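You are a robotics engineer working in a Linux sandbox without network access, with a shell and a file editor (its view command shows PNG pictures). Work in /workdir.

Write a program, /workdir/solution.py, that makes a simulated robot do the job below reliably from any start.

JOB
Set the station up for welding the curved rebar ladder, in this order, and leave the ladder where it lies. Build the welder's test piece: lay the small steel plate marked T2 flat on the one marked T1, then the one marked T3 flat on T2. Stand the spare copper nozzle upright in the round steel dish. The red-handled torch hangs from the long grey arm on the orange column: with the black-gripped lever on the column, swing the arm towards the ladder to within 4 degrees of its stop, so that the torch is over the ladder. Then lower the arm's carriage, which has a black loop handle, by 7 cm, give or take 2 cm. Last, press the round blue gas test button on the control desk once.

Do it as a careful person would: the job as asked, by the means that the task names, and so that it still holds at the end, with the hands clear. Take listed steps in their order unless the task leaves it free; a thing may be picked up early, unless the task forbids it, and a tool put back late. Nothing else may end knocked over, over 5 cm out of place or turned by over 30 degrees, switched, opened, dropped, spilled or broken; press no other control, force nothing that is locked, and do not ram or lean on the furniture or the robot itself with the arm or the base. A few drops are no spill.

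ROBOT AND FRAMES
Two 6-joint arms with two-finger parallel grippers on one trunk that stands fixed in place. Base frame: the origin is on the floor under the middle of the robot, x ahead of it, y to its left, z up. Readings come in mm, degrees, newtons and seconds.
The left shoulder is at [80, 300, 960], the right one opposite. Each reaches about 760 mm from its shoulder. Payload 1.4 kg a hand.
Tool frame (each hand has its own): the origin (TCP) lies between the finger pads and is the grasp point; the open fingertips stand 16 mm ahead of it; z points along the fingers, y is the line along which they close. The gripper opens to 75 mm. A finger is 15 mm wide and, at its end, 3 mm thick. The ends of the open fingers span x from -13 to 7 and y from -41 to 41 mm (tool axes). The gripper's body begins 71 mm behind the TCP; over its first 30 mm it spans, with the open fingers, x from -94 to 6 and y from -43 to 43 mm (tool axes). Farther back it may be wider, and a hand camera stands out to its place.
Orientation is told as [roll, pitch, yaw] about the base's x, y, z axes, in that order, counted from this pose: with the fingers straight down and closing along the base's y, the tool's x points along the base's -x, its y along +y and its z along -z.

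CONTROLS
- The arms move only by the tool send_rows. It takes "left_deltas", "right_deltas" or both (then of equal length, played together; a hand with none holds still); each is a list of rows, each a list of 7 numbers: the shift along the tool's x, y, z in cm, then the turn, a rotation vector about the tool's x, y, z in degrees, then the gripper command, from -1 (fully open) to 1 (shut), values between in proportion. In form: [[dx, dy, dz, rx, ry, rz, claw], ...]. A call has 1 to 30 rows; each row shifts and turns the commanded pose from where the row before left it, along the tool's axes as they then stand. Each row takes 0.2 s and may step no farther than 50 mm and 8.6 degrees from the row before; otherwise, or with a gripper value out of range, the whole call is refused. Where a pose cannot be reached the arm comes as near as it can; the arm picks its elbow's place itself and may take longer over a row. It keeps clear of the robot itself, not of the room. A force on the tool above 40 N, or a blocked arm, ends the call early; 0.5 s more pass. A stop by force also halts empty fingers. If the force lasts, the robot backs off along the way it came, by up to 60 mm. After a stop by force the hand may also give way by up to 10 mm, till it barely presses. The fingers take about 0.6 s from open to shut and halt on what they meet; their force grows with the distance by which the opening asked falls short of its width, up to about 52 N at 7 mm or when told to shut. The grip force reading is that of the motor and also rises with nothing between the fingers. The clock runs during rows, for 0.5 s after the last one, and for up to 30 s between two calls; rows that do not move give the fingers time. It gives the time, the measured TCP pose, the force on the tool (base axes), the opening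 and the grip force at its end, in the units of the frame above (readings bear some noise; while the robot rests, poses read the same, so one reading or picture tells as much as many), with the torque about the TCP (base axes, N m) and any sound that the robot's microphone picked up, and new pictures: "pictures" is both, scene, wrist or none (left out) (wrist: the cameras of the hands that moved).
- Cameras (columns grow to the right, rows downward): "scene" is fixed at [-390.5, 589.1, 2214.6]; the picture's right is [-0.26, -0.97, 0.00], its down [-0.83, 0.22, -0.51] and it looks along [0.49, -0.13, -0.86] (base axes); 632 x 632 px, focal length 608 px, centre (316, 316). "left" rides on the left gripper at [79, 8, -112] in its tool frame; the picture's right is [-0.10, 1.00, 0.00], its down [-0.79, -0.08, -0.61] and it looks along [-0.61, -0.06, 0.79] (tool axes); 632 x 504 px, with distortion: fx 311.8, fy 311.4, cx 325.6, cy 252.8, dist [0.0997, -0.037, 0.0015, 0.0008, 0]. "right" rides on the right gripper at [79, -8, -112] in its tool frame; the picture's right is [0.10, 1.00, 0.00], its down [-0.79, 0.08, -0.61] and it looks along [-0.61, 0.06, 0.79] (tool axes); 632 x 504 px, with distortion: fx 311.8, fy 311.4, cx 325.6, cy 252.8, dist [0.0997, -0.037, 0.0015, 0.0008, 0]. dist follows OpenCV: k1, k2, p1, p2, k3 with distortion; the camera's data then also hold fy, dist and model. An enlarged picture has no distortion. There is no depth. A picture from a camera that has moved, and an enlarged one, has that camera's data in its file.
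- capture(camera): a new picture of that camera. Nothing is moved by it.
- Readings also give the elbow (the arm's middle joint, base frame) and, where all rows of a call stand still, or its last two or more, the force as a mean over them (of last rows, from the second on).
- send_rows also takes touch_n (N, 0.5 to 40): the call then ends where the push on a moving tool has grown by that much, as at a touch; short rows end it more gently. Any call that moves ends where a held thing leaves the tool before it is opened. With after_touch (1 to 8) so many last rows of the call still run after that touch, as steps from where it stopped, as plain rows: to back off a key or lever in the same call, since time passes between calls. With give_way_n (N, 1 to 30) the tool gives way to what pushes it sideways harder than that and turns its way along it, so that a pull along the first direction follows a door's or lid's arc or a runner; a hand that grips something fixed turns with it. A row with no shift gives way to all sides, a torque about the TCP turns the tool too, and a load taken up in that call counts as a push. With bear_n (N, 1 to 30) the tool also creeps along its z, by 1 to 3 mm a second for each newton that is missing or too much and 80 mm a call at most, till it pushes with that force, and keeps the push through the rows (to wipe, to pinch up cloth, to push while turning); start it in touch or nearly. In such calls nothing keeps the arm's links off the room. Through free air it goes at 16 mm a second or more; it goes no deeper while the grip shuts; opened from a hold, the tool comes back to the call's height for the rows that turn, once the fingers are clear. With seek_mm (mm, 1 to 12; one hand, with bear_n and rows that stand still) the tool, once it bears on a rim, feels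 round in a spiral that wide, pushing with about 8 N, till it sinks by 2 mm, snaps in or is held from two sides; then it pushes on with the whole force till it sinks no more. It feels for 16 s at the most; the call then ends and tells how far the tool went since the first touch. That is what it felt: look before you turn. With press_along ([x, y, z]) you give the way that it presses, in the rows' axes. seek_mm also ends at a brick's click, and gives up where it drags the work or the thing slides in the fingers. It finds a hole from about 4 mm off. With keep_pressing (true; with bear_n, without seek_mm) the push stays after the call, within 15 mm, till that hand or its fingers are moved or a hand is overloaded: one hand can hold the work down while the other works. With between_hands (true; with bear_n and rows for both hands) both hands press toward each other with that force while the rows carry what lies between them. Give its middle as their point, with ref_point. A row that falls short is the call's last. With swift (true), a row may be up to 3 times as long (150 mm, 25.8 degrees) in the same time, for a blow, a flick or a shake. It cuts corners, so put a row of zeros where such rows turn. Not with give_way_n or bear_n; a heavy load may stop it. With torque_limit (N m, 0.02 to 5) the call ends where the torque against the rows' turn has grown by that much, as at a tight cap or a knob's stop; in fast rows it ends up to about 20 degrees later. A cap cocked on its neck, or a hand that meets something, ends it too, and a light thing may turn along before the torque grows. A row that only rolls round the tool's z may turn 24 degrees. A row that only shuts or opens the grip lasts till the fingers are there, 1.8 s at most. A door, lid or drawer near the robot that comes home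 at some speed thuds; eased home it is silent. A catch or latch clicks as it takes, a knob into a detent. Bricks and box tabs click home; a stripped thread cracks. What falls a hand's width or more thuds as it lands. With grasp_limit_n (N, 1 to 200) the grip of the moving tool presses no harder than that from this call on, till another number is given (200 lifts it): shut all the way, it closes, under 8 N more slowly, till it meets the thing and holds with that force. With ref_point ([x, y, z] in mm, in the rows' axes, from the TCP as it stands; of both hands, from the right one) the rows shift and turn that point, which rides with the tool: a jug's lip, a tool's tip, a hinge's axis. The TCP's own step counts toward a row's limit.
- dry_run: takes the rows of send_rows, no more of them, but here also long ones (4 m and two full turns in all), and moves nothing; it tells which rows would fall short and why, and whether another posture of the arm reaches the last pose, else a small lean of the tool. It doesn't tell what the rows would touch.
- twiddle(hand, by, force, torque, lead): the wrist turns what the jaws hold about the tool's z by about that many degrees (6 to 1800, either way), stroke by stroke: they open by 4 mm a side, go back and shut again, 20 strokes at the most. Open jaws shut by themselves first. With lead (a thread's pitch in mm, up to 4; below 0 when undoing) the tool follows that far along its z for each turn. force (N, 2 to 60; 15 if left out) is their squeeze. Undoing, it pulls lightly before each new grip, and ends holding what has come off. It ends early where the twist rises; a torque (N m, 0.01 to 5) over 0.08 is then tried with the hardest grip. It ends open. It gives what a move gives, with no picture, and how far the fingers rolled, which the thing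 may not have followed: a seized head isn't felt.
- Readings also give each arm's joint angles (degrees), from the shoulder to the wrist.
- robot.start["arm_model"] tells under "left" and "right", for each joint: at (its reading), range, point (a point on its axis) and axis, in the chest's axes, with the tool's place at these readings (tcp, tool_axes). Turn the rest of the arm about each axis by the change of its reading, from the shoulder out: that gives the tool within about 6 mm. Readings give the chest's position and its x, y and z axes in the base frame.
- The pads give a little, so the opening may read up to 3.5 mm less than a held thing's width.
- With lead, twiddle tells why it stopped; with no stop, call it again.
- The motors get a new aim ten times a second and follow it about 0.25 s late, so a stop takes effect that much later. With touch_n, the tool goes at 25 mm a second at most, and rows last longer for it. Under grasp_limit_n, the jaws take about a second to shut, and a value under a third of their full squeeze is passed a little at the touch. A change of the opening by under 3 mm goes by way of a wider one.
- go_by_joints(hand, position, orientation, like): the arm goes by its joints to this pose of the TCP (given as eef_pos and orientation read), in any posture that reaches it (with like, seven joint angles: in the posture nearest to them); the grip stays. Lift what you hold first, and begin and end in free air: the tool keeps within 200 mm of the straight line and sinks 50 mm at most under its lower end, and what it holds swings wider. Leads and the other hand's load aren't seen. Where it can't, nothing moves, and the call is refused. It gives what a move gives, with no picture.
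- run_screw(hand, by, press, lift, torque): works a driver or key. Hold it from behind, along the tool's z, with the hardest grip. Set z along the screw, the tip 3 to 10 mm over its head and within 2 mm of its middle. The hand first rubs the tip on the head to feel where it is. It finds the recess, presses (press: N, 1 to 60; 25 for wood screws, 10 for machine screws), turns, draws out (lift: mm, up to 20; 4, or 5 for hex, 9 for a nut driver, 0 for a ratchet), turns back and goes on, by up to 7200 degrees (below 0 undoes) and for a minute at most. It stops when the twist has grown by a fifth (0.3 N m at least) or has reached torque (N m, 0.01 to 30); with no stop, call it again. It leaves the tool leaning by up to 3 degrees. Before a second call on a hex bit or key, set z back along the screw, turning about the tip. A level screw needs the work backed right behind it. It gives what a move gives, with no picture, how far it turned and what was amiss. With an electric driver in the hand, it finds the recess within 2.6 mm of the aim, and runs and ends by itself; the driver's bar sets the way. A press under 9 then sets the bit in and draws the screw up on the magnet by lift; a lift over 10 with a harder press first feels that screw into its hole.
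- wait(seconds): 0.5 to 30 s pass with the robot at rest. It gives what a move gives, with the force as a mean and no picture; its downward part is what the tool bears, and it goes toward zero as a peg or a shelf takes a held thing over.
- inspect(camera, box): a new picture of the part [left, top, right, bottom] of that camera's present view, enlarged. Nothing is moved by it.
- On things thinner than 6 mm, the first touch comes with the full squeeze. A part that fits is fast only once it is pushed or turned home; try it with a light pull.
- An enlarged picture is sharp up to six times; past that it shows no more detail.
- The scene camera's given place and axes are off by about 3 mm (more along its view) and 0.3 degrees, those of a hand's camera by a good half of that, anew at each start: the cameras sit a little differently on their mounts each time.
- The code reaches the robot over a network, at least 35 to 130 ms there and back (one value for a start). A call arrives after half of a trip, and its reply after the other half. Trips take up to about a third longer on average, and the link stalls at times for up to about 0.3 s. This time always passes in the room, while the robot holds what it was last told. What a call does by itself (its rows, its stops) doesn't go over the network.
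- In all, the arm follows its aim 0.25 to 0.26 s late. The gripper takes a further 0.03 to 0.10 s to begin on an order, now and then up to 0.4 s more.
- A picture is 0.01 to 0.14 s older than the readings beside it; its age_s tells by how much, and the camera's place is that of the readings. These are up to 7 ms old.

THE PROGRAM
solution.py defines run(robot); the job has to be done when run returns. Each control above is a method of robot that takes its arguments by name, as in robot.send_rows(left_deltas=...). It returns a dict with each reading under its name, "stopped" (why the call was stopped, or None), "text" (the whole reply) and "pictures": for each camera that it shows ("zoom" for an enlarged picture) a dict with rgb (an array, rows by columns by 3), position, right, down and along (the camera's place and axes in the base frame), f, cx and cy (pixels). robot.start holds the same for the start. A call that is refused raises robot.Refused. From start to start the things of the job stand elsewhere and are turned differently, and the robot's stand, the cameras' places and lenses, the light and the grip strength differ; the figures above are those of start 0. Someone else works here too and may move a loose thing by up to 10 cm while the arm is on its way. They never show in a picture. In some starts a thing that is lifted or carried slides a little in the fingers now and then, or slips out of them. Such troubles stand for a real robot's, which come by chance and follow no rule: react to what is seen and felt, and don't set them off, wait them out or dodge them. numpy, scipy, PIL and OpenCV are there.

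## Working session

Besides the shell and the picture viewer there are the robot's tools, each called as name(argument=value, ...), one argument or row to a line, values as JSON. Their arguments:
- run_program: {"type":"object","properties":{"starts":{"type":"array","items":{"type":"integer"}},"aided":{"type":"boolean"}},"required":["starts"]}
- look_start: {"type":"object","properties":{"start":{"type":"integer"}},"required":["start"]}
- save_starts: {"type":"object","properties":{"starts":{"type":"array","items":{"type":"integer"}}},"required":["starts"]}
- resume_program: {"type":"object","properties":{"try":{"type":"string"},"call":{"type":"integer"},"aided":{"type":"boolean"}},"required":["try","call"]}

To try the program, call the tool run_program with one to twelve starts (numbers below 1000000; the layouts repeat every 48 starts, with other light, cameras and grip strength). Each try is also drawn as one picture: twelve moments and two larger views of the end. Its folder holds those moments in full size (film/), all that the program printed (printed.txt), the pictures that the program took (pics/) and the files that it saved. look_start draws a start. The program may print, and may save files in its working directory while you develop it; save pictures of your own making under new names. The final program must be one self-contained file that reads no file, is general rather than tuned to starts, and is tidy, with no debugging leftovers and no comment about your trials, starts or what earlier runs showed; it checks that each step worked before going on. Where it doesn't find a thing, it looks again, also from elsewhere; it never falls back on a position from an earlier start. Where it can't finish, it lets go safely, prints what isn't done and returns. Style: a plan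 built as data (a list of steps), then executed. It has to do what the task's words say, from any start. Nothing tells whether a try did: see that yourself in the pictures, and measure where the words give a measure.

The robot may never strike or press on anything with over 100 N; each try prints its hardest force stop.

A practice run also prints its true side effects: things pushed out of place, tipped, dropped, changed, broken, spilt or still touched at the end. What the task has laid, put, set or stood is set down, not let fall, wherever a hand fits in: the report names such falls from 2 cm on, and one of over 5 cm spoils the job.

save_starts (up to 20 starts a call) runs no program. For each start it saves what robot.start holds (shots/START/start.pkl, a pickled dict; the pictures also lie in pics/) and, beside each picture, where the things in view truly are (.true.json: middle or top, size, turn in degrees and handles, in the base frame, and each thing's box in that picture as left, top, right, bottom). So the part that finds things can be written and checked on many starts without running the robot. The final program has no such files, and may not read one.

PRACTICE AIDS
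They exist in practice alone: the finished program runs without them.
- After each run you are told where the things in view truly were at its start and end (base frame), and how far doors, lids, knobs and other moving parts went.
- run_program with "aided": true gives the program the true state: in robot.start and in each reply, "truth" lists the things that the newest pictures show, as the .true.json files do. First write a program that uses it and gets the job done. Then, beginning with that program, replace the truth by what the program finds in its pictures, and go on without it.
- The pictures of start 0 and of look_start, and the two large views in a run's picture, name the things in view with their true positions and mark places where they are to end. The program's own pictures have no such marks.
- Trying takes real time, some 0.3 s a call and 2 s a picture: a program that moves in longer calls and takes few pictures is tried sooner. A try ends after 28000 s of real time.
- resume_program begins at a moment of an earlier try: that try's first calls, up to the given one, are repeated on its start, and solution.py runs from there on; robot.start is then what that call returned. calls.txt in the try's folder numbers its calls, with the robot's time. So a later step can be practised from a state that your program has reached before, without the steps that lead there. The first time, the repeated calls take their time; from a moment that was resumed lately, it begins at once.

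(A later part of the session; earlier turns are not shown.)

```bash
cd /workdir && cat src/a_base.py src/b_station.py src/c_arm.py
```

```text
"""Set the rebar welding station up: test piece, nozzle, torch arm and gas test.

Lengths are in mm, angles in degrees, and poses are 4x4 matrices in the base frame.
"""
import contextlib
import copy
import itertools
from collections import namedtuple

import cv2
import numpy as np
from scipy import ndimage
from scipy.optimize import least_squares, lsq_linear, minimize
from scipy.spatial.transform import Rotation


class Trouble(Exception):
    """A step cannot go on the way it was begun."""


# ---------------------------------------------------------------- geometry

def shift(x=0.0, y=0.0, z=0.0):
    """Translation; array arguments give a stack of poses."""
    xyz = np.stack(np.broadcast_arrays(x, y, z), -1)
    pose = np.tile(np.eye(4), xyz.shape[:-1] + (1, 1))
    pose[..., :3, 3] = xyz
    return pose


def turn(axis, angle):
    """Rotation about 'x', 'y' or 'z'; an array of angles gives a stack of poses."""
    i, j = {'x': (1, 2), 'y': (2, 0), 'z': (0, 1)}[axis]
    angle = np.radians(angle)
    pose = np.tile(np.eye(4), np.shape(angle) + (1, 1))
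    pose[..., i, i] = pose[..., j, j] = np.cos(angle)
    pose[..., j, i], pose[..., i, j] = np.sin(angle), -np.sin(angle)
    return pose


def flat(x, y, z, yaw=0.0):
    return shift(x, y, z) @ turn('z', yaw)


def from_vector(vector):
    """Pose from a shift and a rotation vector."""
    pose = shift(*vector[:3])
    pose[:3, :3] = Rotation.from_rotvec(vector[3:], degrees=True).as_matrix()
    return pose


def to_vector(pose):
    return np.r_[pose[:3, 3], Rotation.from_matrix(pose[:3, :3]).as_rotvec(degrees=True)]


def inverse(pose):
    return np.linalg.inv(pose)


def apply(pose, points):
    """Points (n, 3) carried by a pose or by each of a stack of poses."""
    return np.asarray(points, float) @ np.swapaxes(pose[..., :3, :3], -1, -2) + pose[..., None, :3, 3]


def place_of(pose):
    return pose[..., :3, 3]


def yaw_of(pose):
    return np.degrees(np.arctan2(pose[..., 1, 0], pose[..., 0, 0]))


def is_level(pose):
    return pose[2, 2] > np.cos(np.radians(4))


def wrap(angle, period=360.0):
    return (angle + period / 2) % period - period / 2


def length(vector):
    return np.linalg.norm(vector, axis=-1)


def apart(a, b):
    """Distance between two poses as seen from above."""
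    return length(a[..., :2, 3] - b[..., :2, 3])


def line(start, end, count):
    return np.linspace(np.array(start, float), np.array(end, float), count)


def grid(*axes):
    """Every combination of the axes' values, one array for each axis."""
    return [values.ravel() for values in np.meshgrid(*axes, indexing='ij')]


# ---------------------------------------------------------------- pictures

class View:
    """A picture with its camera; `valid` masks the pixels that show the room."""

    def __init__(self, picture, pose=None):
        self.rgb = picture['rgb']
        self.focal = np.array([picture['f'], picture.get('fy', picture['f'])])
        self.centre = np.array([picture['cx'], picture['cy']])
        self.dist = picture.get('dist', np.zeros(5))
        self.valid = np.ones(self.rgb.shape[:2], np.uint8)
        self.pose = self.stated_pose(picture) if pose is None else pose
        self.grey = np.log(blur(self.rgb.mean(2) + 12, 0.8))
        self.located = False

    @staticmethod
    def stated_pose(picture):
        pose = shift(*picture['position'])
        axes = np.column_stack([picture['right'], picture['down'], picture['along']])
        pose[:3, :3] = Rotation.from_matrix(axes).as_matrix()
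        return pose

    @property
    def eye(self):
        return place_of(self.pose)

    def project(self, points, pose=None):
        """Pixel (column, row) of each point; what is far out of view lands outside the picture."""
        pose = self.pose if pose is None else pose
        local = (np.asarray(points, float) - place_of(pose)) @ pose[:3, :3]
        depth = np.maximum(local[..., 2], 1e-3)
        x, y = np.clip(local[..., 0] / depth, -1.3, 1.3), np.clip(local[..., 1] / depth, -1.3, 1.3)
        k1, k2, p1, p2, k3 = self.dist
        r = x * x + y * y
        gain = 1 + r * (k1 + r * (k2 + r * k3))
        bent = np.stack([x * gain + 2 * p1 * x * y + p2 * (r + 2 * x * x),
                         y * gain + 2 * p2 * x * y + p1 * (r + 2 * y * y)], -1)
        return np.where(local[..., 2:] > 1, bent * self.focal + self.centre - 0.5, -1e3)

    def sample(self, image, points):
        """The image's values at the points (zero outside it)."""
        pixels = self.project(points).astype(np.float32)
        rows = pixels.reshape(-1, pixels.shape[-2], 2)
        values = np.concatenate([cv2.remap(image, rows[i:i + 30000], None, cv2.INTER_LINEAR)
                                 for i in range(0, len(rows), 30000)])
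        return values.reshape(pixels.shape[:-1] + image.shape[2:])

    def sees(self, points):
        return self.sample(self.valid.astype(np.float32), points) > 0.99

    def without(self, shapes, margin):
        """The view with these convex shapes, and `margin` pixels around them, masked out."""
        mask, view = np.ones_like(self.valid), copy.copy(self)
        for points in shapes:
            cv2.fillConvexPoly(mask, cv2.convexHull(self.project(points).astype(np.int32)), 0)
        view.valid = self.valid & cv2.erode(mask, np.ones((2 * margin + 1,) * 2))
        return view

    def grain(self, point):
        """How many mm a pixel spans at the point."""
        return length(point - self.eye) / self.focal[0]


def blur(image, sigma):
    return cv2.GaussianBlur(image.astype(np.float32), (0, 0), sigma)


def ramp(value, low, high):
    return np.clip((value - low) / (high - low), 0, 1)


def balanced(view):
    """The picture scaled so that its light grey surfaces come out as (1, 1, 1)."""
    rgb = view.rgb.astype(np.float32) + 1
    pixels = rgb[view.valid > 0]
    greys = pixels[pixels.min(1) > 0.7 * pixels.max(1)]
    greys = greys if len(greys) > 100 else pixels
    return rgb / np.median(greys[greys.sum(1) >= np.median(greys.sum(1))], 0)


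def colour_maps(view):
    """How well each pixel matches each of the colours found on the station, from 0 to 1."""
    rgb = balanced(view)
    hue, saturation, value = cv2.split(cv2.cvtColor(rgb, cv2.COLOR_RGB2HSV))
    vivid = ramp(saturation, 0.25, 0.45) * ramp(value, 0.15, 0.3)
    slopes = [cv2.Sobel(blur(np.log(rgb), 0.7), -1, dx, 1 - dx) / 8 for dx in (0, 1)]

    def near(centre, width):
        return vivid * ramp(-abs(wrap(hue - centre)), -width - 6, -width)

    maps = dict(orange=near(15, 9) * ramp(saturation, 0.5, 0.65), green=near(130, 28), blue=near(220, 14),
                red=near(356, 8), yellow=near(50, 10), copper=near(22, 3) * ramp(-saturation, -0.85, -0.75),
                black=ramp(-value, -0.45, -0.3),
                pale=ramp(value, 0.7, 0.9) * (1 - vivid),
                edge=ramp(np.sqrt(sum(s * s for s in slopes).sum(2)), 0.015, 0.08))
    return {name: (image * view.valid).astype(np.float32) for name, image in maps.items()}


# ---------------------------------------------------------------- the station
# Its frame: origin on the floor under the column, x across the table away from its front edge.

TABLE_Z, DESK_Z, BUTTON_Z = 900.0, 920.0, 935.0
TABLE_FRONT, TABLE_CORNER, TABLE_BACK, TABLE_RIGHT, TABLE_LEFT = 28.0, 312.0, 620.0, -1440.0, -289.0
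DESK_X, DESK_Y = (-674.0, -110.0), (-284.0, -105.0)
GAS_BUTTON = (-254, -234, BUTTON_Z)

# What the station looks like: colour, weight and the points that show it.
LANDMARKS = [
    ('green', 6, [(-162, -234, 932)]),
    ('blue', 5, [(-254, -234, 932), (-254, -144, 938)]),
    ('red', 3, [(-530, -144, 938), (-620, -228, 962)]),
    ('yellow', 1, [(-620 + 22 * c, -228 + 22 * s, DESK_Z) for c, s in ((1, 0), (0, 1), (-1, 0), (0, -1))]),
    ('black', 2, [(-162, -144, 932), (-346, -144, 932), (-438, -144, 932), (-438, -234, 930)]),
    ('pale', 0.4, [(x, y, DESK_Z) for x in (-208, -300, -392, -484, -570) for y in (-200, -250)]),
    ('orange', 0.5, np.r_[line((0, 0, 650), (0, 0, 950), 5), line((-320, -82, 1020), (-650, -82, 1020), 5),
                          line((330, -90, 1030), (520, -140, 1030), 5)]),
    ('black', 0.5, line((590, -1260, TABLE_Z), (610, -1390, TABLE_Z), 4)),
    ('edge', 0.3, np.r_[line((TABLE_FRONT, -330, TABLE_Z), (TABLE_FRONT, -1400, TABLE_Z), 24),
                        line((70, TABLE_LEFT, TABLE_Z), (330, TABLE_LEFT, TABLE_Z), 6),
                        line((70, TABLE_RIGHT, TABLE_Z), (290, TABLE_RIGHT, TABLE_Z), 6),
                        line((-140, -284, DESK_Z), (-650, -284, DESK_Z), 10),
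                        line((-114, -90, DESK_Z), (-114, -270, DESK_Z), 5)]),
]


def find_station(views):
    """The station's pose that best explains the views, or None if none stands out."""
    cell, span = 10, 240
    maps = [colour_maps(view) for view in views]
    x, y = np.meshgrid(*[np.arange(-span, span) * cell] * 2, indexing='ij')
    marks, layers = [], {}
    for colour, weight, points in LANDMARKS:
        for point in points:
            key = colour, round(point[2] / 10) * 10
            if key not in layers:
                plane = np.dstack([x, y, np.full(x.shape, key[1])])
                layers[key] = np.max([view.sample(cv2.dilate(blur(m[colour], 0.8), np.ones((3, 3))), plane)
                                      for view, m in zip(views, maps)], 0)
            marks.append((weight, point, layers[key]))
    reach, found = 130, []
    for yaw in np.arange(-180, 180, 1.5):
        total = np.zeros((2 * reach, 2 * reach), np.float32)
        for weight, point, layer in marks:
            i, j = np.round(apply(turn('z', yaw), [point])[0, :2] / cell).astype(int) + span - reach
            part = layer[max(i, 0):i + 2 * reach, max(j, 0):j + 2 * reach]
            total[max(-i, 0):, max(-j, 0):][:part.shape[0], :part.shape[1]] += weight * part
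        i, j = np.unravel_index(total.argmax(), total.shape)
        found.append((total[i, j], (i - reach) * cell, (j - reach) * cell, yaw))
    score, *best = max(found)
    rival = max(f[0] for f in found if abs(wrap(f[3] - best[2])) > 20)
    if score < rival + 4:
        return None

    for sigma in (2.5, 1.2):
        soft = [{colour: blur(image, sigma) for colour, image in m.items()} for m in maps]

        def misfit(p):
            pose = flat(p[0], p[1], 0, p[2])
            return -sum(weight * view.sample(m[colour], apply(pose, points)).sum()
                        for view, m in zip(views, soft) for colour, weight, points in LANDMARKS)

        simplex = np.r_[[best], best + np.diag([6, 6, 0.6])]
        best = minimize(misfit, best, method='Nelder-Mead', options=dict(initial_simplex=simplex, xatol=0.02)).x
    return flat(best[0], best[1], 0, best[2])


# ---------------------------------------------------------------- the arms

UPPER_ARM, FOREARM, STRAIGHT_ELBOW, WRIST, HAND, CRANK = 264.0, 252.24, 13.76, 73.9, 166.6, 44.0
JOINT_LOW = np.array([-148, -88, STRAIGHT_ELBOW + 4, -88, 2, -118.0])
JOINT_HIGH = np.array([173, 118, 175, 88, 178, 118.0])
FRICTION = np.array([0.12, 0.42, 0.32, 0.25, 0.25, 0.22])
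FULL_OPENING = 75.0
FINGERTIP, SHUT_TIP = shift(7, 0, 16), shift(1, 0, 16)
FOLDED = np.array([(0, 85, 70, 90, 0), (-35, 105, 75, 90, 0), (-25, 60, 80, 90, 0)], float)

# What the readings leave out, as standard deviations: six joint offsets, three sags
# and the arm's base pose. Play in the joints changes with every move.
DOUBT = np.r_[0.8, 1.5, 2, 3, 2.5, 2, 1.2, 1.2, 0.8, 15, 15, 10, 0.4, 0.4, 0.4]
PLAY = np.r_[0.07, 0.07, 0.1, 0.12, 0.12, 0.12, 0, 0, 0, 0.4, 0.4, 0.4, 0, 0, 0]


def finger_points(side, opening):
    """Points on the outline of one finger, in the tool frame."""
    levels = [(16, -5, 3), (7, -13, 4), (-4, -22, 6), (-18, -34, 10), (-34, -52, 17), (-50, -94, 25)]
    return np.array([(x, side * (opening / 2 + y), z) for z, back, thickness in levels
                     for x in (7, (7 + back) / 2, back) for y in (0, thickness)])


def finger_outline(opening):
    """The fingers' edges as the hand's camera sees them."""
    corners = np.array([(7, 11.4, -25), (7, 5.9, -10), (7, 4, 3), (7, 0.9, 16), (7, 0, 16), (-3, 0, 16), (-33, 0, -24)])
    paths = [((corners + (0, opening / 2, 0)) * (1, side, 1))[::side] for side in (-1, 1)]
    return [sample for path in paths for a, b in zip(path, path[1:]) for sample in stretch(a, b, True)]


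def hand_spheres(opening):
    """Spheres (x, y, z, radius) that outline the hand, in the tool frame."""
    fingers = [(*point, 0) for side in (-1, 1) for point in finger_points(side, opening)]
    rail = max(opening / 2 + 17, 36)
    rails = [(x, y, -64, 10) for x in (-2, -44, -86) for y in (-rail, 0, rail)]
    camera = [(x, y, z, 5) for x, z in ((84, -108), (94, -122), (66, -140)) for y in (-26, 26)] + [(72, 0, -122, 18)]
    return np.array(fingers + rails + [(-44, 0, -100, 38), (-44, 0, -135, 33), (40, 0, -116, 9)] + camera)


class Arm:
    """One arm: its kinematics, an estimate of where it truly is, and its moves."""

    def __init__(self, robot, side):
        self.robot, self.side, self.sign = robot, side, 1 if side == 'left' else -1
        chest = robot.start['chest position']
        self.base = shift(chest[0] + 60, chest[1] + 300 * self.sign, chest[2])
        self.error, self.doubt = np.zeros(len(DOUBT)), np.diag(DOUBT ** 2)
        self.calibrated = self.camera_aligned = False
        self.grip = -1.0
        self.note(robot.start)
        self.mount = inverse(self.read_pose) @ View.stated_pose(robot.start['pictures'][side])
        self.clicked = False
        self.restart()

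    def note(self, reply):
        def reading(name):
            return np.array(reply[f'{self.side}_{name}'], float)

        self.reading = {name: reading(name).tolist() for name in ('eef_pos', 'orientation', 'joint angles')}
        roll, pitch, yaw = reading('orientation')
        self.read_pose = flat(*reading('eef_pos'), yaw) @ turn('y', pitch) @ turn('x', roll) @ turn('y', 180)
        self.joints = np.delete(reading('joint angles'), 2)
        self.opening, self.force = float(reading('grip_width')), reading('contact_force')

    def links(self, q):
        """Frames of the shoulder, elbow, wrist, hand and TCP for joint angles (..., 6)."""
        shoulder = self.base @ turn('z', -self.sign * q[..., 0]) @ shift(20) @ turn('y', q[..., 1])
        elbow = shoulder @ shift(z=UPPER_ARM) @ turn('y', q[..., 2] - STRAIGHT_ELBOW)
        wrist = elbow @ shift(z=FOREARM) @ turn('y', q[..., 3] + STRAIGHT_ELBOW)
        hand = wrist @ shift(z=WRIST) @ turn('x', self.sign * (90 - q[..., 4]))
        return shoulder, elbow, wrist, hand, hand @ turn('z', -self.sign * q[..., 5]) @ shift(CRANK, 0, HAND)

    def solve(self, pose):
        """Joint angles of the ideal arm for TCP poses; the elbow bends back a degree for each mm out of reach."""
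        hand = inverse(self.base) @ pose @ shift(-CRANK, 0, -HAND)
        azimuth = np.degrees(np.arctan2(hand[..., 1, 3], hand[..., 0, 3]))
        hand = shift(-20) @ turn('z', -azimuth) @ hand
        pitch = np.degrees(np.arctan2(hand[..., 0, 2], hand[..., 2, 2])) % 360
        sideways = np.degrees(np.arcsin(np.clip(-hand[..., 1, 2], -1, 1)))
        roll = yaw_of(turn('x', -sideways) @ turn('y', -pitch) @ hand)
        x = hand[..., 0, 3] - WRIST * np.sin(np.radians(pitch))
        z = hand[..., 2, 3] - WRIST * np.cos(np.radians(pitch))
        cosine = (x * x + z * z - UPPER_ARM ** 2 - FOREARM ** 2) / (2 * UPPER_ARM * FOREARM)
        bend = np.arccos(np.clip(cosine, -1, 1)) - np.radians(np.maximum(np.hypot(x, z) - UPPER_ARM - FOREARM, 0))
        lean = np.degrees(np.arctan2(x, z) - np.arctan2(FOREARM * np.sin(bend), UPPER_ARM + FOREARM * np.cos(bend)))
        elbow = np.degrees(bend) + STRAIGHT_ELBOW
        return np.stack([-self.sign * azimuth, lean, elbow, pitch - lean - elbow,
                         90 - self.sign * sideways, -self.sign * roll], -1)

    @staticmethod
    def offsets(q, error):
        """True minus read joint angles: constant offsets and the sag under the links' weight."""
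        upper, fore, hand = np.moveaxis(np.sin(np.radians(np.cumsum(q[..., 1:4], -1))), -1, 0)
        none = np.zeros_like(upper)
        levers = np.stack([none, 0.55 * upper + 0.35 * fore + 0.1 * hand, 0.7 * fore + 0.3 * hand, hand, none, none], -1)
        return error[:6] + levers * np.r_[0, error[6:9], 0, 0]

    def drift(self, error):
        """How the true base lies against the stated one."""
        return self.base @ from_vector(error[9:]) @ inverse(self.base)

    def true_links(self, q, error=None):
        error = self.error if error is None else error
        drift = self.drift(error)
        return [drift @ link for link in self.links(q + self.offsets(q, error))]

    def true_pose(self, error=None):
        return self.true_links(self.joints, error)[-1] @ inverse(self.links(self.joints)[-1]) @ self.read_pose

    def camera_pose(self, error=None):
        return self.true_pose(error) @ self.mount

    def joints_for(self, pose):
        """Readings at which the TCP truly has these poses."""
        true = self.solve(inverse(self.drift(self.error)) @ pose)
        return true - self.offsets(true - self.offsets(true, self.error), self.error)

    def slack(self, q):
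        """Degrees left to the nearest joint limit or to the stretched elbow; negative out of reach."""
        true_bend = (q + self.offsets(q, self.error))[..., 2] - JOINT_LOW[2]
        return np.minimum(np.minimum(q - JOINT_LOW, JOINT_HIGH - q).min(-1), true_bend)

    def spheres(self, q, opening, load=np.zeros((0, 3))):
        """Centres (..., n, 3) and radii (n) of spheres that outline the arm, its hand and its load."""
        shoulder, elbow, wrist, hand, tool = self.true_links(q)
        parts = [(tool, np.r_[hand_spheres(opening), np.c_[load, np.zeros(len(load))]]),
                 (hand, line((0, 0, 0, 40), (-70, 0, 0, 38), 3)),
                 (wrist, np.array([(0, 0, 0, 46)])), (elbow, line((0, 0, 0, 50), (0, 0, 200, 40), 5)),
                 (shoulder, line((0, 0, 150, 42), (0, 0, 210, 42), 2))]
        return (np.concatenate([apply(frame, balls[:, :3]) for frame, balls in parts], -2),
                np.concatenate([balls[:, 3] for _, balls in parts]))

    def learn(self, misfit, doubt):
        """The error estimate and its covariance after one picture; misfit(camera pose) is in pixels."""
        weight = np.linalg.cholesky(np.linalg.inv(doubt)).T

        def residuals(error):
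            off = misfit(self.camera_pose(error))
            return np.r_[off / (1 + off * off) ** 0.25, weight @ (error - self.error)]

        fit = least_squares(residuals, self.error, x_scale=DOUBT, max_nfev=25)
        return fit.x, np.linalg.inv(fit.jac.T @ fit.jac)

    def correct(self, offset):
        """Take the hand to lie this much off where it was thought to be."""
        self.error[9:12] += offset
        self.doubt[9:12, 9:12] += np.outer(offset, offset)

    def view(self):
        """A new picture from the hand's camera, with the hand itself masked out."""
        view = View(self.robot.capture(camera=self.side)['pictures'][self.side], self.mount)
        if not self.camera_aligned and self.opening > 60:
            outline = finger_outline(self.opening)
            fit = fit_outline(view, lambda *_: outline, np.eye(4), motions(x=20, y=20, z=20), (5, 2, 1))
            if fit.support > 0.75:
                self.mount, self.camera_aligned = inverse(fit.pose) @ self.mount, True
        body = np.column_stack(grid(np.linspace(-94, 6, 5), np.linspace(-66, 66, 7), (-54, -75)))
        view.pose = self.mount
        view = view.without([finger_points(-1, self.opening), finger_points(1, self.opening), body], 6)
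        view.pose, view.valid[:, :8] = self.camera_pose(), 0
        return view

    def send(self, aims, pace, rest=0):
        """Drive through joint aims at `pace` mm a row, leading each joint by its friction."""
        rows = []
        for aim in aims:
            self.aim, self.lead = aim, np.clip(self.lead + 3 * (aim - self.aim), -FRICTION, FRICTION)
            led = np.clip(aim + self.trim + self.lead, JOINT_LOW + 0.3, JOINT_HIGH - 0.3)
            for count in range(1, 100):
                poses = np.r_[[self.command], self.links(line(self.led, led, count + 1)[1:])[-1]]
                steps = np.array([to_vector(step) for step in inverse(poses[:-1]) @ poses[1:]])
                if length(steps[:, :3]).max() <= pace and length(steps[:, 3:]).max() <= min(8, pace / 3 + 2):
                    break
            rows += np.c_[steps[:, :3] / 10, steps[:, 3:], np.full(count, self.grip)].tolist()
            self.led, self.command = led, poses[-1]
        rows += [[0, 0, 0, 0, 0, 0, self.grip]] * rest
        self.clicked = False
        for first in range(0, len(rows), 30):
            reply = self.robot.send_rows(**{f'{self.side}_deltas': rows[first:first + 30]})
            self.note(reply)
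            self.clicked |= 'click' in reply['text']
            if reply['stopped'] or 'out of reach' in reply['text']:
                self.restart()
                raise Trouble(f'the {self.side} arm was stopped: {reply["stopped"] or "out of reach"}')

    def restart(self):
        """Make the present reading the commanded pose."""
        self.aim, self.led, self.command = self.joints, self.joints, self.read_pose
        self.trim, self.lead = np.zeros(6), np.zeros(6)
        with contextlib.suppress(self.robot.Refused):
            self.note(self.robot.go_by_joints(hand=self.side, position=self.reading['eef_pos'],
                                              orientation=self.reading['orientation'], like=self.reading['joint angles']))

    def relax(self):
        """Stop pushing: aim at where the arm has got to."""
        self.send([self.joints], 12)

    def aimed_pose(self):
        return self.true_links(self.aim)[-1]

    def set_opening(self, opening):
        self.grip = float(np.clip(1 - 2 * opening / FULL_OPENING, -1, 1))
        self.send([], 0, rest=2)

    def glide(self, *poses, pace=12):
        """Move the TCP along straight lines through true poses."""
        way = [pose for ends in zip((self.aimed_pose(),) + poses, poses) for pose in between(*ends, pace)]
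        aims = self.joints_for(np.array(way))
        overreach = np.clip(JOINT_LOW[2] - aims[:, 2:3], 0, 12)
        aims += overreach * (0, -0.5, 1, -0.5, 0, 0)
        if self.slack(aims).min() < -4:
            raise Trouble(f'the {self.side} hand cannot reach along its way')
        self.send(aims, pace * 1.3 + 8)

    def settle(self, within):
        """Trim the aim until the TCP truly rests where it is aimed; trim that does not help is taken back."""
        weights, tried = np.array([1, 1, 1, 3, 3, 3]), []
        for attempt in range(8):
            off = to_vector(inverse(self.true_pose()) @ self.aimed_pose())
            if length(off[:3]) < within and length(off[3:]) < within:
                return
            tried.append((length(off * weights) + 0.8 * attempt, self.trim))
            nudges = inverse(self.links(self.joints)[-1]) @ self.links(self.joints + np.eye(6))[-1]
            jacobian = np.array([to_vector(nudge) * weights for nudge in nudges]).T
            miss = lsq_linear(np.r_[jacobian, 1.5 * np.eye(6)], np.r_[off * weights, np.zeros(6)],
                              (JOINT_LOW - self.led, JOINT_HIGH - self.led)).x
            self.trim = np.clip(self.trim + 0.7 * miss, -6, 6) if attempt < 7 else min(tried, key=lambda t: t[0])[1]
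            self.lead = np.clip(self.lead + 2 * 0.7 ** attempt * miss, -FRICTION, FRICTION)
            self.send([self.aim], 25)

    def lower(self, pose):
        """Glide down to a pose and settle there; False if something holds the hand up."""
        self.glide(pose, pace=8)
        self.settle(1.5)
        return self.true_pose()[2, 3] < pose[2, 3] + 4.5


def between(start, end, pace):
    """Poses along the straight way from start (left out) to end."""
    swing = to_vector(inverse(start) @ end)[3:]
    way = place_of(end) - place_of(start)
    count = int(max(length(way) / pace, length(swing) / (pace / 4 + 0.5))) + 1
    return [shift(*way * part) @ start @ from_vector(np.r_[0, 0, 0, swing * part])
            for part in np.arange(1, count + 1) / count]


def pivot(angle):
    """A turn about the line between the finger pads, in the tool frame."""
    return shift(z=10) @ turn('y', angle) @ shift(z=-10)


def tool_pose(yaw, lean, roll=0.0):
    """Fingers down, leaning `lean` towards `yaw`, with the fingertips' lower corner at the origin."""
    return turn('z', yaw) @ turn('y', 180 - lean) @ turn('z', roll) @ inverse(FINGERTIP)
```

```bash
cd /workdir && cat src/d_vision.py src/e_room.py
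```

```text
# ---------------------------------------------------------------- flat tops as references

class Surface:
    """The marks on a flat top as the scene camera sees them; a hand's picture is located by them.

    What is darker than the share `shade` of the top's brightness counts as a thing lying on it.
    """

    def __init__(self, station, views, xs, ys, z, shade):
        x, y = np.meshgrid(np.arange(*xs), np.arange(*ys), indexing='ij')
        self.corner, self.shade = (xs[0], ys[0]), shade
        self.points = apply(station, np.dstack([x, y, np.full(x.shape, z)]))
        layers = [self.marks(view) for view in views]
        count = sum(bare.astype(np.float32) for _, bare in layers)
        self.image = sum(marks for marks, _ in layers) / np.maximum(count, 1)
        self.room = ndimage.distance_transform_edt(np.any([self.plain(view) for view in views], 0))

    def plain(self, view):
        """Where the view shows nothing lying on the top."""
        grey = np.exp(view.sample(view.grey, self.points)).clip(0, 255).astype(np.uint8)
        odd = (abs(np.log(grey + 1.0) - np.log(cv2.medianBlur(grey, 61) + 1.0)) > 0.2).astype(np.uint8)
        parts, _ = ndimage.label(cv2.dilate(odd, np.ones((7, 7))))
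        return view.sees(self.points) & (grey > 70) & ((parts == 0) | (np.bincount(parts.ravel())[parts] < 900))

    def bare_around(self, x, y):
        """How far the top is bare around these places of the station's frame."""
        return self.room[(x - self.corner[0]).astype(int), (y - self.corner[1]).astype(int)]

    def marks(self, view):
        """The top's fine contrast in the view, and where it is seen bare."""
        seen = view.sees(self.points)
        grey = view.sample(blur(view.rgb[..., 1:].mean(2), 0.6), self.points)
        level = np.percentile(grey[seen], 60) if seen.any() else 255
        bare = cv2.erode((seen & (grey > self.shade * level)).astype(np.uint8), np.ones((7, 7))).astype(np.float32)
        fine, coarse = (blur(np.log(grey + 5) * bare, s) / (blur(bare, s) + 1e-6) for s in (1.2, 7))
        return np.clip(fine - coarse, -0.05, 0.05) * bare, bare > 0

    def match(self, view, search):
        """Pairs of points and pixels that show the same marks and agree with each other."""
        half, pad = 22, 22 + search
        marks, bare = self.marks(view)
        image = np.pad(self.image, pad)
        cells, moves = [], []
        for i, j in zip(*grid(np.arange(half, bare.shape[0] - half, 16), np.arange(half, bare.shape[1] - half, 16))):
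            patch = np.s_[i - half:i + half, j - half:j + half]
            sight = view.eye - self.points[i, j]
            if length(sight) > 560 or sight[2] < 0.3 * length(sight) or bare[patch].mean() < 0.85:
                continue
            fit = cv2.matchTemplate(image[i:i + 2 * pad, j:j + 2 * pad], marks[patch], cv2.TM_CCOEFF_NORMED)
            a, b = np.unravel_index(fit.argmax(), fit.shape)
            if fit[a, b] > 0.45 and 0 < a < 2 * search and 0 < b < 2 * search:
                cells.append((i, j))
                moves.append((a + vertex(*fit[a - 1:a + 2, b]) - search, b + vertex(*fit[a, b - 1:b + 2]) - search))
        if len(cells) < 10:
            return None
        cells, moves = np.array(cells), np.array(moves)
        _, agree = cv2.findHomography(np.float32(cells), np.float32(cells + moves), cv2.RANSAC, 1 + search / 40)
        agree = np.zeros(len(cells), bool) if agree is None else agree.ravel() > 0
        if agree.sum() < (10 if search < 30 else 16):
            return None
        seen = self.points[tuple(cells[agree].T)]
        steps = np.array([self.points[1, 0], self.points[0, 1]]) - self.points[0, 0]
        return seen + moves[agree] @ steps, view.project(seen)

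    def locate(self, arm, view):
        """Improve the arm's calibration and the view's pose; False if the marks are not recognised."""
        doubt = arm.doubt + np.diag(PLAY ** 2)
        for searches in ([(12, 4)] if arm.calibrated else []) + [(75, 10, 4)]:
            for search in searches:
                pairs = self.match(view, search)
                if pairs is None:
                    break
                learnt = arm.learn(lambda pose: (view.project(pairs[0], pose) - pairs[1]).ravel(), doubt)
                view.pose = arm.camera_pose(learnt[0])
            if pairs is not None and np.median(length(view.project(pairs[0]) - pairs[1])) < 1.2:
                (arm.error, arm.doubt), arm.calibrated = learnt, True
                return True
            view.pose = arm.camera_pose()
        return False


def vertex(before, top, after):
    """Where between three samples their parabola peaks."""
    return np.clip(0.5 * (before - after) / np.minimum(before - 2 * top + after, -1e-9), -0.5, 0.5)


# ---------------------------------------------------------------- fitting outlines

Fit = namedtuple('Fit', 'pose support shown')


def motions(x=0, y=0, z=0, roll=0, pitch=0, yaw=0):
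    """The ways in which a thing may lie off its supposed pose, each as large as is to be expected."""
    sizes = np.array([x, y, z, roll, pitch, yaw], float)
    return np.diag(sizes)[sizes > 0]


def stretch(start, end, dark_left):
    """Samples (point, tangent, flag) along an edge; the flag tells that its left is the darker side."""
    start, end = np.array(start, float), np.array(end, float)
    count = max(int(length(end - start) / 3), 1)
    return [np.r_[start + (end - start) * (k + 0.5) / count, (end - start) / length(end - start), dark_left]
            for k in range(count)]


def fit_outline(view, outline, start, free, spans):
    """Move a thing by its `free` motions until its outline(pose, view) lies on the edges, searching `spans` mm."""
    pose, change = start, np.zeros(len(free))
    for span in spans:
        samples = np.array(outline(pose, view))
        points = apply(pose, samples[:, :3])
        shown = view.sees(points)
        if shown.sum() < 10:
            return Fit(pose, 0.0, 0.0)
        samples, pixels = samples[shown], view.project(points[shown])
        along = view.project(apply(pose, samples[:, :3] + samples[:, 3:6])) - pixels
        right = np.c_[-along[:, 1], along[:, 0]] / (length(along)[:, None] + 1e-9)
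        reach = max(span / view.grain(place_of(pose)), 2.5)
        steps = np.arange(-round(2 * reach) - 2, round(2 * reach) + 3) / 2
        across = (pixels[:, None] + steps[:, None] * right[:, None]).astype(np.float32)
        profile = cv2.remap(view.grey, across, None, cv2.INTER_LINEAR, borderMode=cv2.BORDER_REPLICATE)
        slope = np.gradient(np.exp(profile), axis=1) * 2 / np.exp(ndimage.uniform_filter1d(profile, 21, axis=1))
        slope = np.where(samples[:, 6:] > 0, slope, abs(slope))
        best = (np.tanh(slope / 0.3) * (1 - 0.5 * (steps / steps[-1]) ** 2))[:, 1:-1].argmax(1) + 1
        around = [slope[np.arange(len(best)), best + k] for k in (-1, 0, 1)]
        target, strength = steps[best] + vertex(*around) / 2, ramp(around[1], 0.006, 0.03)

        def misses(change):
            moved = apply(start @ from_vector(change @ free), samples[:, :3])
            return ((view.project(moved) - pixels) * right).sum(1) - target

        def residuals(change):
            off = misses(change) * strength / max(reach / 4, 0.7)
            return np.r_[np.sign(off) * np.sqrt(np.log1p(off * off)), 2 * change]

        change = least_squares(residuals, change, max_nfev=15).x
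        support = np.mean(strength * (abs(misses(change)) < max(1.2, 0.4 * reach)))
        pose = start @ from_vector(change @ free)
    return Fit(pose, support, shown.mean())


def best_of(fits):
    return max((fit for fit in fits if fit), key=lambda fit: fit.support, default=None)


def patch_of_table(centre, reach, z, cell):
    """A square grid of points at height z."""
    steps = np.arange(-reach, reach + cell, cell)
    x, y = np.meshgrid(centre[0] + steps, centre[1] + steps, indexing='ij')
    return np.dstack([x, y, np.full(x.shape, z)])


def search_outline(view, samples, centre, reach, z, yaws, count):
    """The best `count` poses, within reach of the centre, for a level outline at height z."""
    cell, border = 2.0, int(length(samples[:, :2]).max() / 2) + 2
    points = patch_of_table(centre, reach + border * cell, z, cell)
    steep = view.eye[2] - z > 0.27 * length(view.eye - points)
    seen = cv2.erode((view.sees(points) & steep).astype(np.uint8), np.ones((3, 3))) > 0
    image = blur(view.sample(blur(view.grey, max(0.8 / view.grain(np.r_[centre[:2], z]), 0.3)), points), 0.6)
    down, right = np.gradient(image)
    size = len(points) - 2 * border
    best, best_yaw = np.zeros((size, size), np.float32), np.zeros((size, size))
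    layers = {}
    for yaw in yaws:
        turned = turn('z', yaw)
        total = np.zeros((size, size), np.float32)
        for point, tangent in zip(apply(turned, samples[:, :3]), apply(turned, samples[:, 3:6])):
            heading = round(np.degrees(np.arctan2(tangent[1], tangent[0])) / 6) % 30
            if heading not in layers:
                c, s = np.cos(np.radians(6 * heading)), np.sin(np.radians(6 * heading))
                contrast = np.maximum(abs(s * down - c * right) - abs(c * down + s * right), 0)
                layers[heading] = np.where(seen, np.tanh(contrast / 0.05), 0.3).astype(np.float32)
            i, j = np.round(point[:2] / cell).astype(int) + border
            total += layers[heading][i:i + size, j:j + size]
        best_yaw[total > best] = yaw
        best = np.maximum(best, total)
    peaks = np.argwhere((best == ndimage.maximum_filter(best, 9)) & (best > 0.38 * len(samples)))
    peaks = sorted(peaks, key=lambda p: -best[tuple(p)])[:count]
    return [flat(*points[i + border, j + border], best_yaw[i, j]) for i, j in peaks]


# ---------------------------------------------------------------- the plates
# A plate's frame lies in the middle of its underside, x along its length.

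PLATE, BEVEL = np.array([69.8, 44.8, 10.0]), np.array([0, 0, 0.6])
PLATE_CORNERS = np.array([(x * PLATE[0] / 2, y * PLATE[1] / 2, z) for z in (0, PLATE[2])
                          for x, y in ((-1, -1), (1, -1), (1, 1), (-1, 1))])
PLATE_BODY = np.r_[np.column_stack(grid(np.linspace(-35, 35, 5), (-22.5, 0, 22.5), [0])), PLATE_CORNERS[4:]]
PROPPED = np.r_[turn('x', [-28, -14, 14, 28]), turn('y', [-18, -9, 9, 18])]
LETTER_T = [[(-29.7, 13), (-20.3, 13)], [(-25, 13), (-25, 1.4)]]
DIGITS = {
    'T1': [[(-16.5, 11), (-13, 13), (-13, 1.4)], [(-16.5, 1.4), (-9.4, 1.4)]],
    'T2': [[(-16.5, 10.6), (-15.3, 12.6), (-13, 13.1), (-10.8, 12.4), (-10, 10.3), (-11, 8), (-15.5, 3.8),
            (-16.7, 1.4), (-9.6, 1.4)]],
    'T3': [[(-16.5, 10.8), (-15, 12.7), (-13, 13.1), (-10.8, 12.4), (-10.1, 10.5), (-11.2, 8.2), (-14, 7.5),
            (-11, 6.8), (-9.8, 4.5), (-10.8, 2), (-13.2, 1.2), (-15.6, 2), (-16.8, 3.8)]],
}
Sighting = namedtuple('Sighting', 'fit mark')


def plate_outline(pose, view):
    eye = apply(inverse(pose), [view.eye])[0]
    low, high, samples = PLATE_CORNERS[:4], PLATE_CORNERS[4:], []
    outward = np.array([(0, -1, 0), (1, 0, 0), (0, 1, 0), (-1, 0, 0)])
    facing = (outward * (eye - low)).sum(1) / length(eye) > 0.3 * view.grain(place_of(pose))
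    for a, b in ((0, 1), (1, 2), (2, 3), (3, 0)):
        if facing[a]:
            samples += stretch(low[a], low[b], True) + stretch(high[b] - BEVEL, high[a] - BEVEL, True)
        else:
            samples += stretch(high[a], high[b], False)
        if facing[a] != facing[b]:
            samples += 2 * stretch(low[b], high[b], False)
    return samples


def top_outline(pose=None, view=None):
    return [sample for k in range(4) for sample in stretch(PLATE_CORNERS[4 + k], PLATE_CORNERS[4 + (k + 1) % 4], False)]


def read_mark(view, pose):
    """The mark on the plate at this pose, or None where it cannot be read."""
    x, y = np.meshgrid(np.arange(-34, -4, 0.5), np.arange(-3.5, 18, 0.5))
    sigma = np.hypot(0.8, 1.6 * view.grain(place_of(pose)))

    def drawn(strokes):
        image = np.zeros((4 * x.shape[0], 4 * x.shape[1]), np.float32)
        cv2.polylines(image, [np.int32((np.array(s) - (-34.25, -3.75)) * 8) for s in strokes], False, 1, 20)
        return blur(cv2.resize(image, x.shape[::-1], interpolation=cv2.INTER_AREA), sigma)[4:-4, 4:-4]

    readings = []
    for end in (0, 180):
        points = apply(pose @ turn('z', end), np.dstack([x, y, np.full(x.shape, PLATE[2])]))
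        if view.sees(points).mean() > 0.9:
            image = view.sample(np.log(view.rgb[..., :2].mean(2, dtype=np.float32) + 12), points)
            image = image - blur(cv2.morphologyEx(image, cv2.MORPH_OPEN, np.ones((13, 13))), 2)
            readings += [(cv2.matchTemplate(image, drawn(LETTER_T + digit), cv2.TM_CCOEFF_NORMED).max(), mark)
                         for mark, digit in DIGITS.items()]
    readings.sort(reverse=True)
    return readings[0][1] if readings and readings[0][0] > max(0.75, readings[1][0] + 0.04) else None


def find_plates(view, centre, reach, z=TABLE_Z, tilted=False):
    """The plates seen at height z within reach of the centre, lying flat or with an edge up on something."""
    top, found = np.array(top_outline()) - (0, 0, PLATE[2], 0, 0, 0, 0), []
    free = motions(20, 20, 20, 20, 20, 20) if tilted else motions(x=20, y=20, yaw=20)
    attitudes = shift(z=-PLATE[2]) @ (PROPPED if tilted else np.eye(4)[None])
    for level in search_outline(view, top[::2], centre, reach, z + PLATE[2], np.arange(0, 180, 4), 4 if tilted else 8):
        fit = best_of(fit_outline(view, outline_for('T1', pose), pose, free, (5, 3, 1.5)) for pose in level @ attitudes)
        if fit.support > 0.5 and fit.shown > 0.55:
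            mark = read_mark(view, fit.pose)
            if mark or fit.support > 0.8:
                found.append(Sighting(fit, mark))
    found.sort(key=lambda seen: -seen.fit.support - bool(seen.mark))
    return [seen for k, seen in enumerate(found) if all(apart(seen.fit.pose, f.fit.pose) > 35 for f in found[:k])]


# ---------------------------------------------------------------- the nozzle and the dish
# Their frames lie in the middle of their feet.

def ring(radius, z, count=16):
    return place_of(turn('z', np.arange(count) * 360 / count) @ shift(radius, 0, z))


NOZZLE_RADIUS, NOZZLE_HEIGHT = 12.25, 73.0
NOZZLE = np.r_[ring(NOZZLE_RADIUS, 0), ring(NOZZLE_RADIUS, 47), ring(10, NOZZLE_HEIGHT)]
NOZZLE_MIDDLE = shift(z=NOZZLE_HEIGHT / 2)
LYING = shift(z=NOZZLE_RADIUS) @ turn('y', 90) @ inverse(NOZZLE_MIDDLE)
DISH_RADIUS, DISH_HEIGHT, DISH_FLOOR, DISH_FLOOR_RADIUS = 73.5, 42.0, 14.0, 60.0


def nozzle_outline(pose, view):
    hull = cv2.convexHull(view.project(apply(pose, NOZZLE)).astype(np.float32), returnPoints=False).ravel()
    return [sample for a, b in zip(hull, np.roll(hull, -1)) for sample in stretch(NOZZLE[a], NOZZLE[b], False)]


def dish_outline(pose=None, view=None):
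    rim = ring(DISH_RADIUS, DISH_HEIGHT, 80)
    return [sample for a, b in zip(rim, np.roll(rim, -1, 0)) for sample in stretch(a, b, False)]


def dish_wall(pose, view):
    """The pieces of the dish's wall that stand between the camera and its floor."""
    rim, foot = (apply(pose, ring(radius, z, 24)) for radius, z in ((DISH_RADIUS, DISH_HEIGHT), (DISH_FLOOR_RADIUS, 0)))
    pieces = np.stack([rim, foot, np.roll(rim, 1, 0), np.roll(foot, 1, 0)], 1)
    return pieces[(pieces.mean(1) - place_of(pose))[:, :2] @ (view.eye - place_of(pose))[:2] > 0]


def copper_match(view, copper, poses):
    """For nozzle poses close to each other: how much more copper shows inside the outline than around it."""
    middle = place_of(NOZZLE_MIDDLE)
    spokes = np.array(nozzle_outline(poses[len(poses) // 2], view))[:, :3] - middle
    inside, around = (view.sample(copper, points).mean(-1) / np.maximum(view.sees(points).mean(-1), 0.5)
                      for points in (apply(poses, middle + spokes * scale) for scale in ((0.65, 0.65, 0.85), (1.5, 1.5, 1.15))))
    return inside - around


def find_nozzle(view, centre, reach, z=TABLE_Z, lying=False):
    """The nozzle standing or lying on a floor at height z within reach of the centre, or None."""
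    copper = colour_maps(view)['copper']
    height = z + (NOZZLE_RADIUS if lying else NOZZLE_HEIGHT / 2)
    attitudes = turn('z', np.arange(0, 360, 15)) @ turn('y', 90) if lying else [np.eye(4)]
    free = motions(y=20, z=20, roll=20) if lying else motions(x=20, y=20)
    points = patch_of_table(centre, reach, height, 3)
    levels = [(0, 1)] if lying else [(-26, 0.25), (-8, 0.25), (10, 0.25), (28, 0.25), (55, -0.3)]
    blobs = blur(sum(weight * view.sample(copper, points + (0, 0, up)) for up, weight in levels), 2)
    peaks = np.argwhere((blobs == ndimage.maximum_filter(blobs, 17)) & (blobs > 0.25))
    found = []
    for peak in sorted(peaks, key=lambda p: -blobs[tuple(p)])[:10]:
        places = shift(*patch_of_table(points[tuple(peak)], 36, height, 3).reshape(-1, 3).T)
        poses = [places @ attitude @ inverse(NOZZLE_MIDDLE) for attitude in attitudes]
        scores = np.array([copper_match(view, copper, some) for some in poses])
        for k in np.argsort(-scores.max(1))[:4]:
            if scores[k].max() > 0.45:
                fit = fit_outline(view, nozzle_outline, poses[k][scores[k].argmax()], free, (4, 2, 1.2))
                found.append(fit._replace(support=(fit.support + copper_match(view, copper, fit.pose[None])[0]) / 2))
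    return best_of(fit for fit in found if fit.support > 0.58 and fit.shown > 0.45)


def find_dish(view, centre, reach):
    """The dish within reach of the centre, or None."""
    rim = np.array(dish_outline()) - (0, 0, DISH_HEIGHT, 0, 0, 0, 0)
    fits = [fit_outline(view, dish_outline, pose @ shift(z=-DISH_HEIGHT), motions(x=20, y=20), (6, 5))
            for pose in search_outline(view, rim, centre, reach, TABLE_Z + DISH_HEIGHT, [0], 3)]
    return best_of(fit for fit in fits if fit.support > 0.6 and fit.shown > 0.5)


def outline_for(name, pose):
    """The outline by which a resting thing is fitted; a stacked plate shows only its top for sure."""
    stacked = pose[2, 3] > TABLE_Z + 5 and is_level(pose)
    return {'nozzle': nozzle_outline, 'dish': dish_outline}.get(name, top_outline if stacked else plate_outline)


# ---------------------------------------------------------------- what is in the way

Solid = namedtuple('Solid', 'name frame half rounding')
Boom = namedtuple('Boom', 'swing handle_z')
BOOM_AT_STOP, SWING_RANGE, HANDLE_RANGE = -17.0, (0.0, 32.0), (1158.0, 1268.0)
LEVER_Z, LEVER_GRIP, LEVER_RADIUS = 1036.0, (188.0, 284.0), 13.5
HANDLE_OUT, HANDLE_RADIUS = 191.0, 9.0


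def block(name, frame, low, high, rounding=0.0):
    """A box between two corners of a frame; rounded fully, it is a rod or a ball."""
    low, high = np.array(low, float), np.array(high, float)
    return Solid(name, inverse(frame @ shift(*(low + high) / 2)), (high - low) / 2 - rounding, rounding)


def gap(solid, points):
    beyond = abs(apply(solid.frame, points)) - solid.half
    return length(np.maximum(beyond, 0)) + np.minimum(beyond.max(-1), 0) - solid.rounding


def fixed_solids(station):
    robot, box = np.eye(4), station @ flat(249, -142, 0, -21.6)
    return [block('robot', robot, (-80, -437, 0), (177, 437, 862)),
            block('robot', robot, (-85, -35, 800), (-15, 35, 1700), 35),
            block('robot', robot, (15, 255, 800), (105, 345, 985), 45),
            block('robot', robot, (15, -345, 800), (105, -255, 985), 45),
            block('table', station, (TABLE_FRONT, TABLE_RIGHT, 0), (2000, TABLE_LEFT, TABLE_Z)),
            block('table', station, (TABLE_CORNER, -2000, 0), (2000, -250, TABLE_Z)),
            block('brush', station, (305, -640, TABLE_Z), (420, -360, 942)),
            block('jig', station, (435, -830, TABLE_Z), (620, -725, 960)),
            block('ladder', station, (585, -1800, TABLE_Z), (2000, -250, 945)),
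            block('pinch box', box, (-5, -15, 0), (380, 105, 1100)),
            block('hose', station, (150, -200, 0), (270, -60, 1070), 20),
            block('column', station, (-62, -62, 0), (62, 62, 1600), 55),
            block('desk', station, (-674, -284, 0), (-110, -72, DESK_Z)),
            block('knobs', station, (-560, -172, DESK_Z), (-135, -116, 958)),
            block('panel', station, (-674, -105, DESK_Z), (-288, -60, 1065)),
            block('stop', station, (-650, -258, DESK_Z), (-590, -198, 980))]


def boom_frame(station, swing, z=0.0):
    """The frame that turns with the torch arm: x along it, the lever and the handle towards -y."""
    return station @ flat(0, 0, z, BOOM_AT_STOP + swing)


def boom_solids(station, swing, handle_z):
    hub, carriage = boom_frame(station, swing, LEVER_Z), boom_frame(station, swing, handle_z)
    return [block('lever', hub, (-14, -LEVER_GRIP[1], -14), (14, 0, 14), 14),
            block('handle', carriage, (-73, -HANDLE_OUT - 9, -9), (73, -130, 9), 9),
            block('boom', carriage, (-330, -139, -46), (1400, -50, 42)),
            block('feeder', carriage, (-340, -162, 66), (0, 0, 260))]


# ---------------------------------------------------------------- finding a way

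class Surroundings:
    """The solids around one arm, and ways between them."""

    def __init__(self, arm, solids, load=()):
        self.arm, self.solids, self.load = arm, solids, np.reshape(load, (-1, 3))

    def clearance(self, q, opening=None, touching=()):
        """Distance from the arm and its load to the nearest solid; the fingers may meet those named."""
        if len(q) > 1000:
            return np.concatenate([self.clearance(q[i:i + 1000], opening, touching) for i in range(0, len(q), 1000)])
        centres, radii = self.arm.spheres(q, self.arm.opening if opening is None else opening, self.load)
        low, high = centres.reshape(-1, 3).min(0), centres.reshape(-1, 3).max(0)
        nearest = np.full(q.shape[:-1], 100.0)
        for solid in self.solids:
            if gap(solid, [(low + high) / 2])[0] < length(high - low) / 2 + 150:
                gaps = gap(solid, centres) - radii
                if solid.name in touching:
                    gaps = np.where(radii > 0, gaps, 14 + 8 * gaps)
                nearest = np.minimum(nearest, gaps.min(-1))
        return np.where(self.arm.slack(q) >= 0, nearest, -100)

    def leg(self, start, end):
        """Joint angles along one leg: by the joints, or in a straight line when carrying."""
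        if len(self.load):
            return self.arm.joints_for(np.array(between(*self.arm.true_links(np.array([start, end]))[-1], 15)))
        return line(start, end, int(abs(end - start).max() / 2.5) + 2)[1:]

    def stations(self, q):
        """Postures near q, higher up or closer in, that a way may pass through."""
        pose = self.arm.true_links(q)[-1]
        inward = place_of(self.arm.base) - place_of(pose)
        inward = inward[:2] / length(inward[:2])
        ups, ins = grid((0, 30, 65) if len(self.load) else (0, 70, 150), (0, 70, 160))
        near = self.arm.joints_for(shift(inward[0] * ins, inward[1] * ins, ups)[1:] @ pose)
        return near if len(self.load) else np.r_[near, [np.r_[q[0], posture] for posture in FOLDED]]

    def route(self, goal, room):
        """Joint aims to the goal that keep `room` mm clear where they can."""
        if self.arm.slack(goal) < 0:
            raise Trouble(f'the {self.arm.side} hand cannot reach its goal')
        start = np.clip(self.arm.aim, JOINT_LOW + 0.01, JOINT_HIGH - 0.01)
        least = min(room / 2, self.clearance(np.array([start, goal])).min() - 1)

        def cost(a, b):
            way = self.leg(a, b)
            clear = self.clearance(way)
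            if clear.min() < least:
                return np.inf
            places = place_of(self.arm.true_links(np.r_[[a], way])[-1])
            height = np.maximum(places[1:, 2] - places[0, 2].clip(max=TABLE_Z + 50), 0) if len(self.load) else 0
            steps = length(np.diff(places, axis=0)) + 2 * abs(b - a).max() / len(way)
            return 30 + (steps * (1 + height / 25 + 8 * np.maximum(1 - clear / room, 0))).sum()

        if self.clearance(self.leg(start, goal)).min() > room / 2:
            return self.leg(start, goal)
        nodes = np.r_[self.stations(start), self.stations(goal)]
        nodes = np.r_[[start, goal], nodes[self.clearance(nodes) > least]]
        total, before, done = np.r_[0, np.full(len(nodes) - 1, np.inf)], {}, np.zeros(len(nodes), bool)
        while not done[1]:
            here = np.where(done, np.inf, total).argmin()
            if done[here] or np.isinf(total[here]):
                raise Trouble(f'there is no clear way for the {self.arm.side} arm')
            done[here] = True
            for there in np.flatnonzero(~done & (total > total[here] + 30) & (total[1] > total[here] + 30)):
                through = total[here] + cost(nodes[here], nodes[there])
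                if through < total[there]:
                    total[there], before[there] = through, here
        legs, here = [], 1
        while here:
            legs.insert(0, self.leg(nodes[before[here]], nodes[here]))
            here = before[here]
        return np.concatenate(legs)
```

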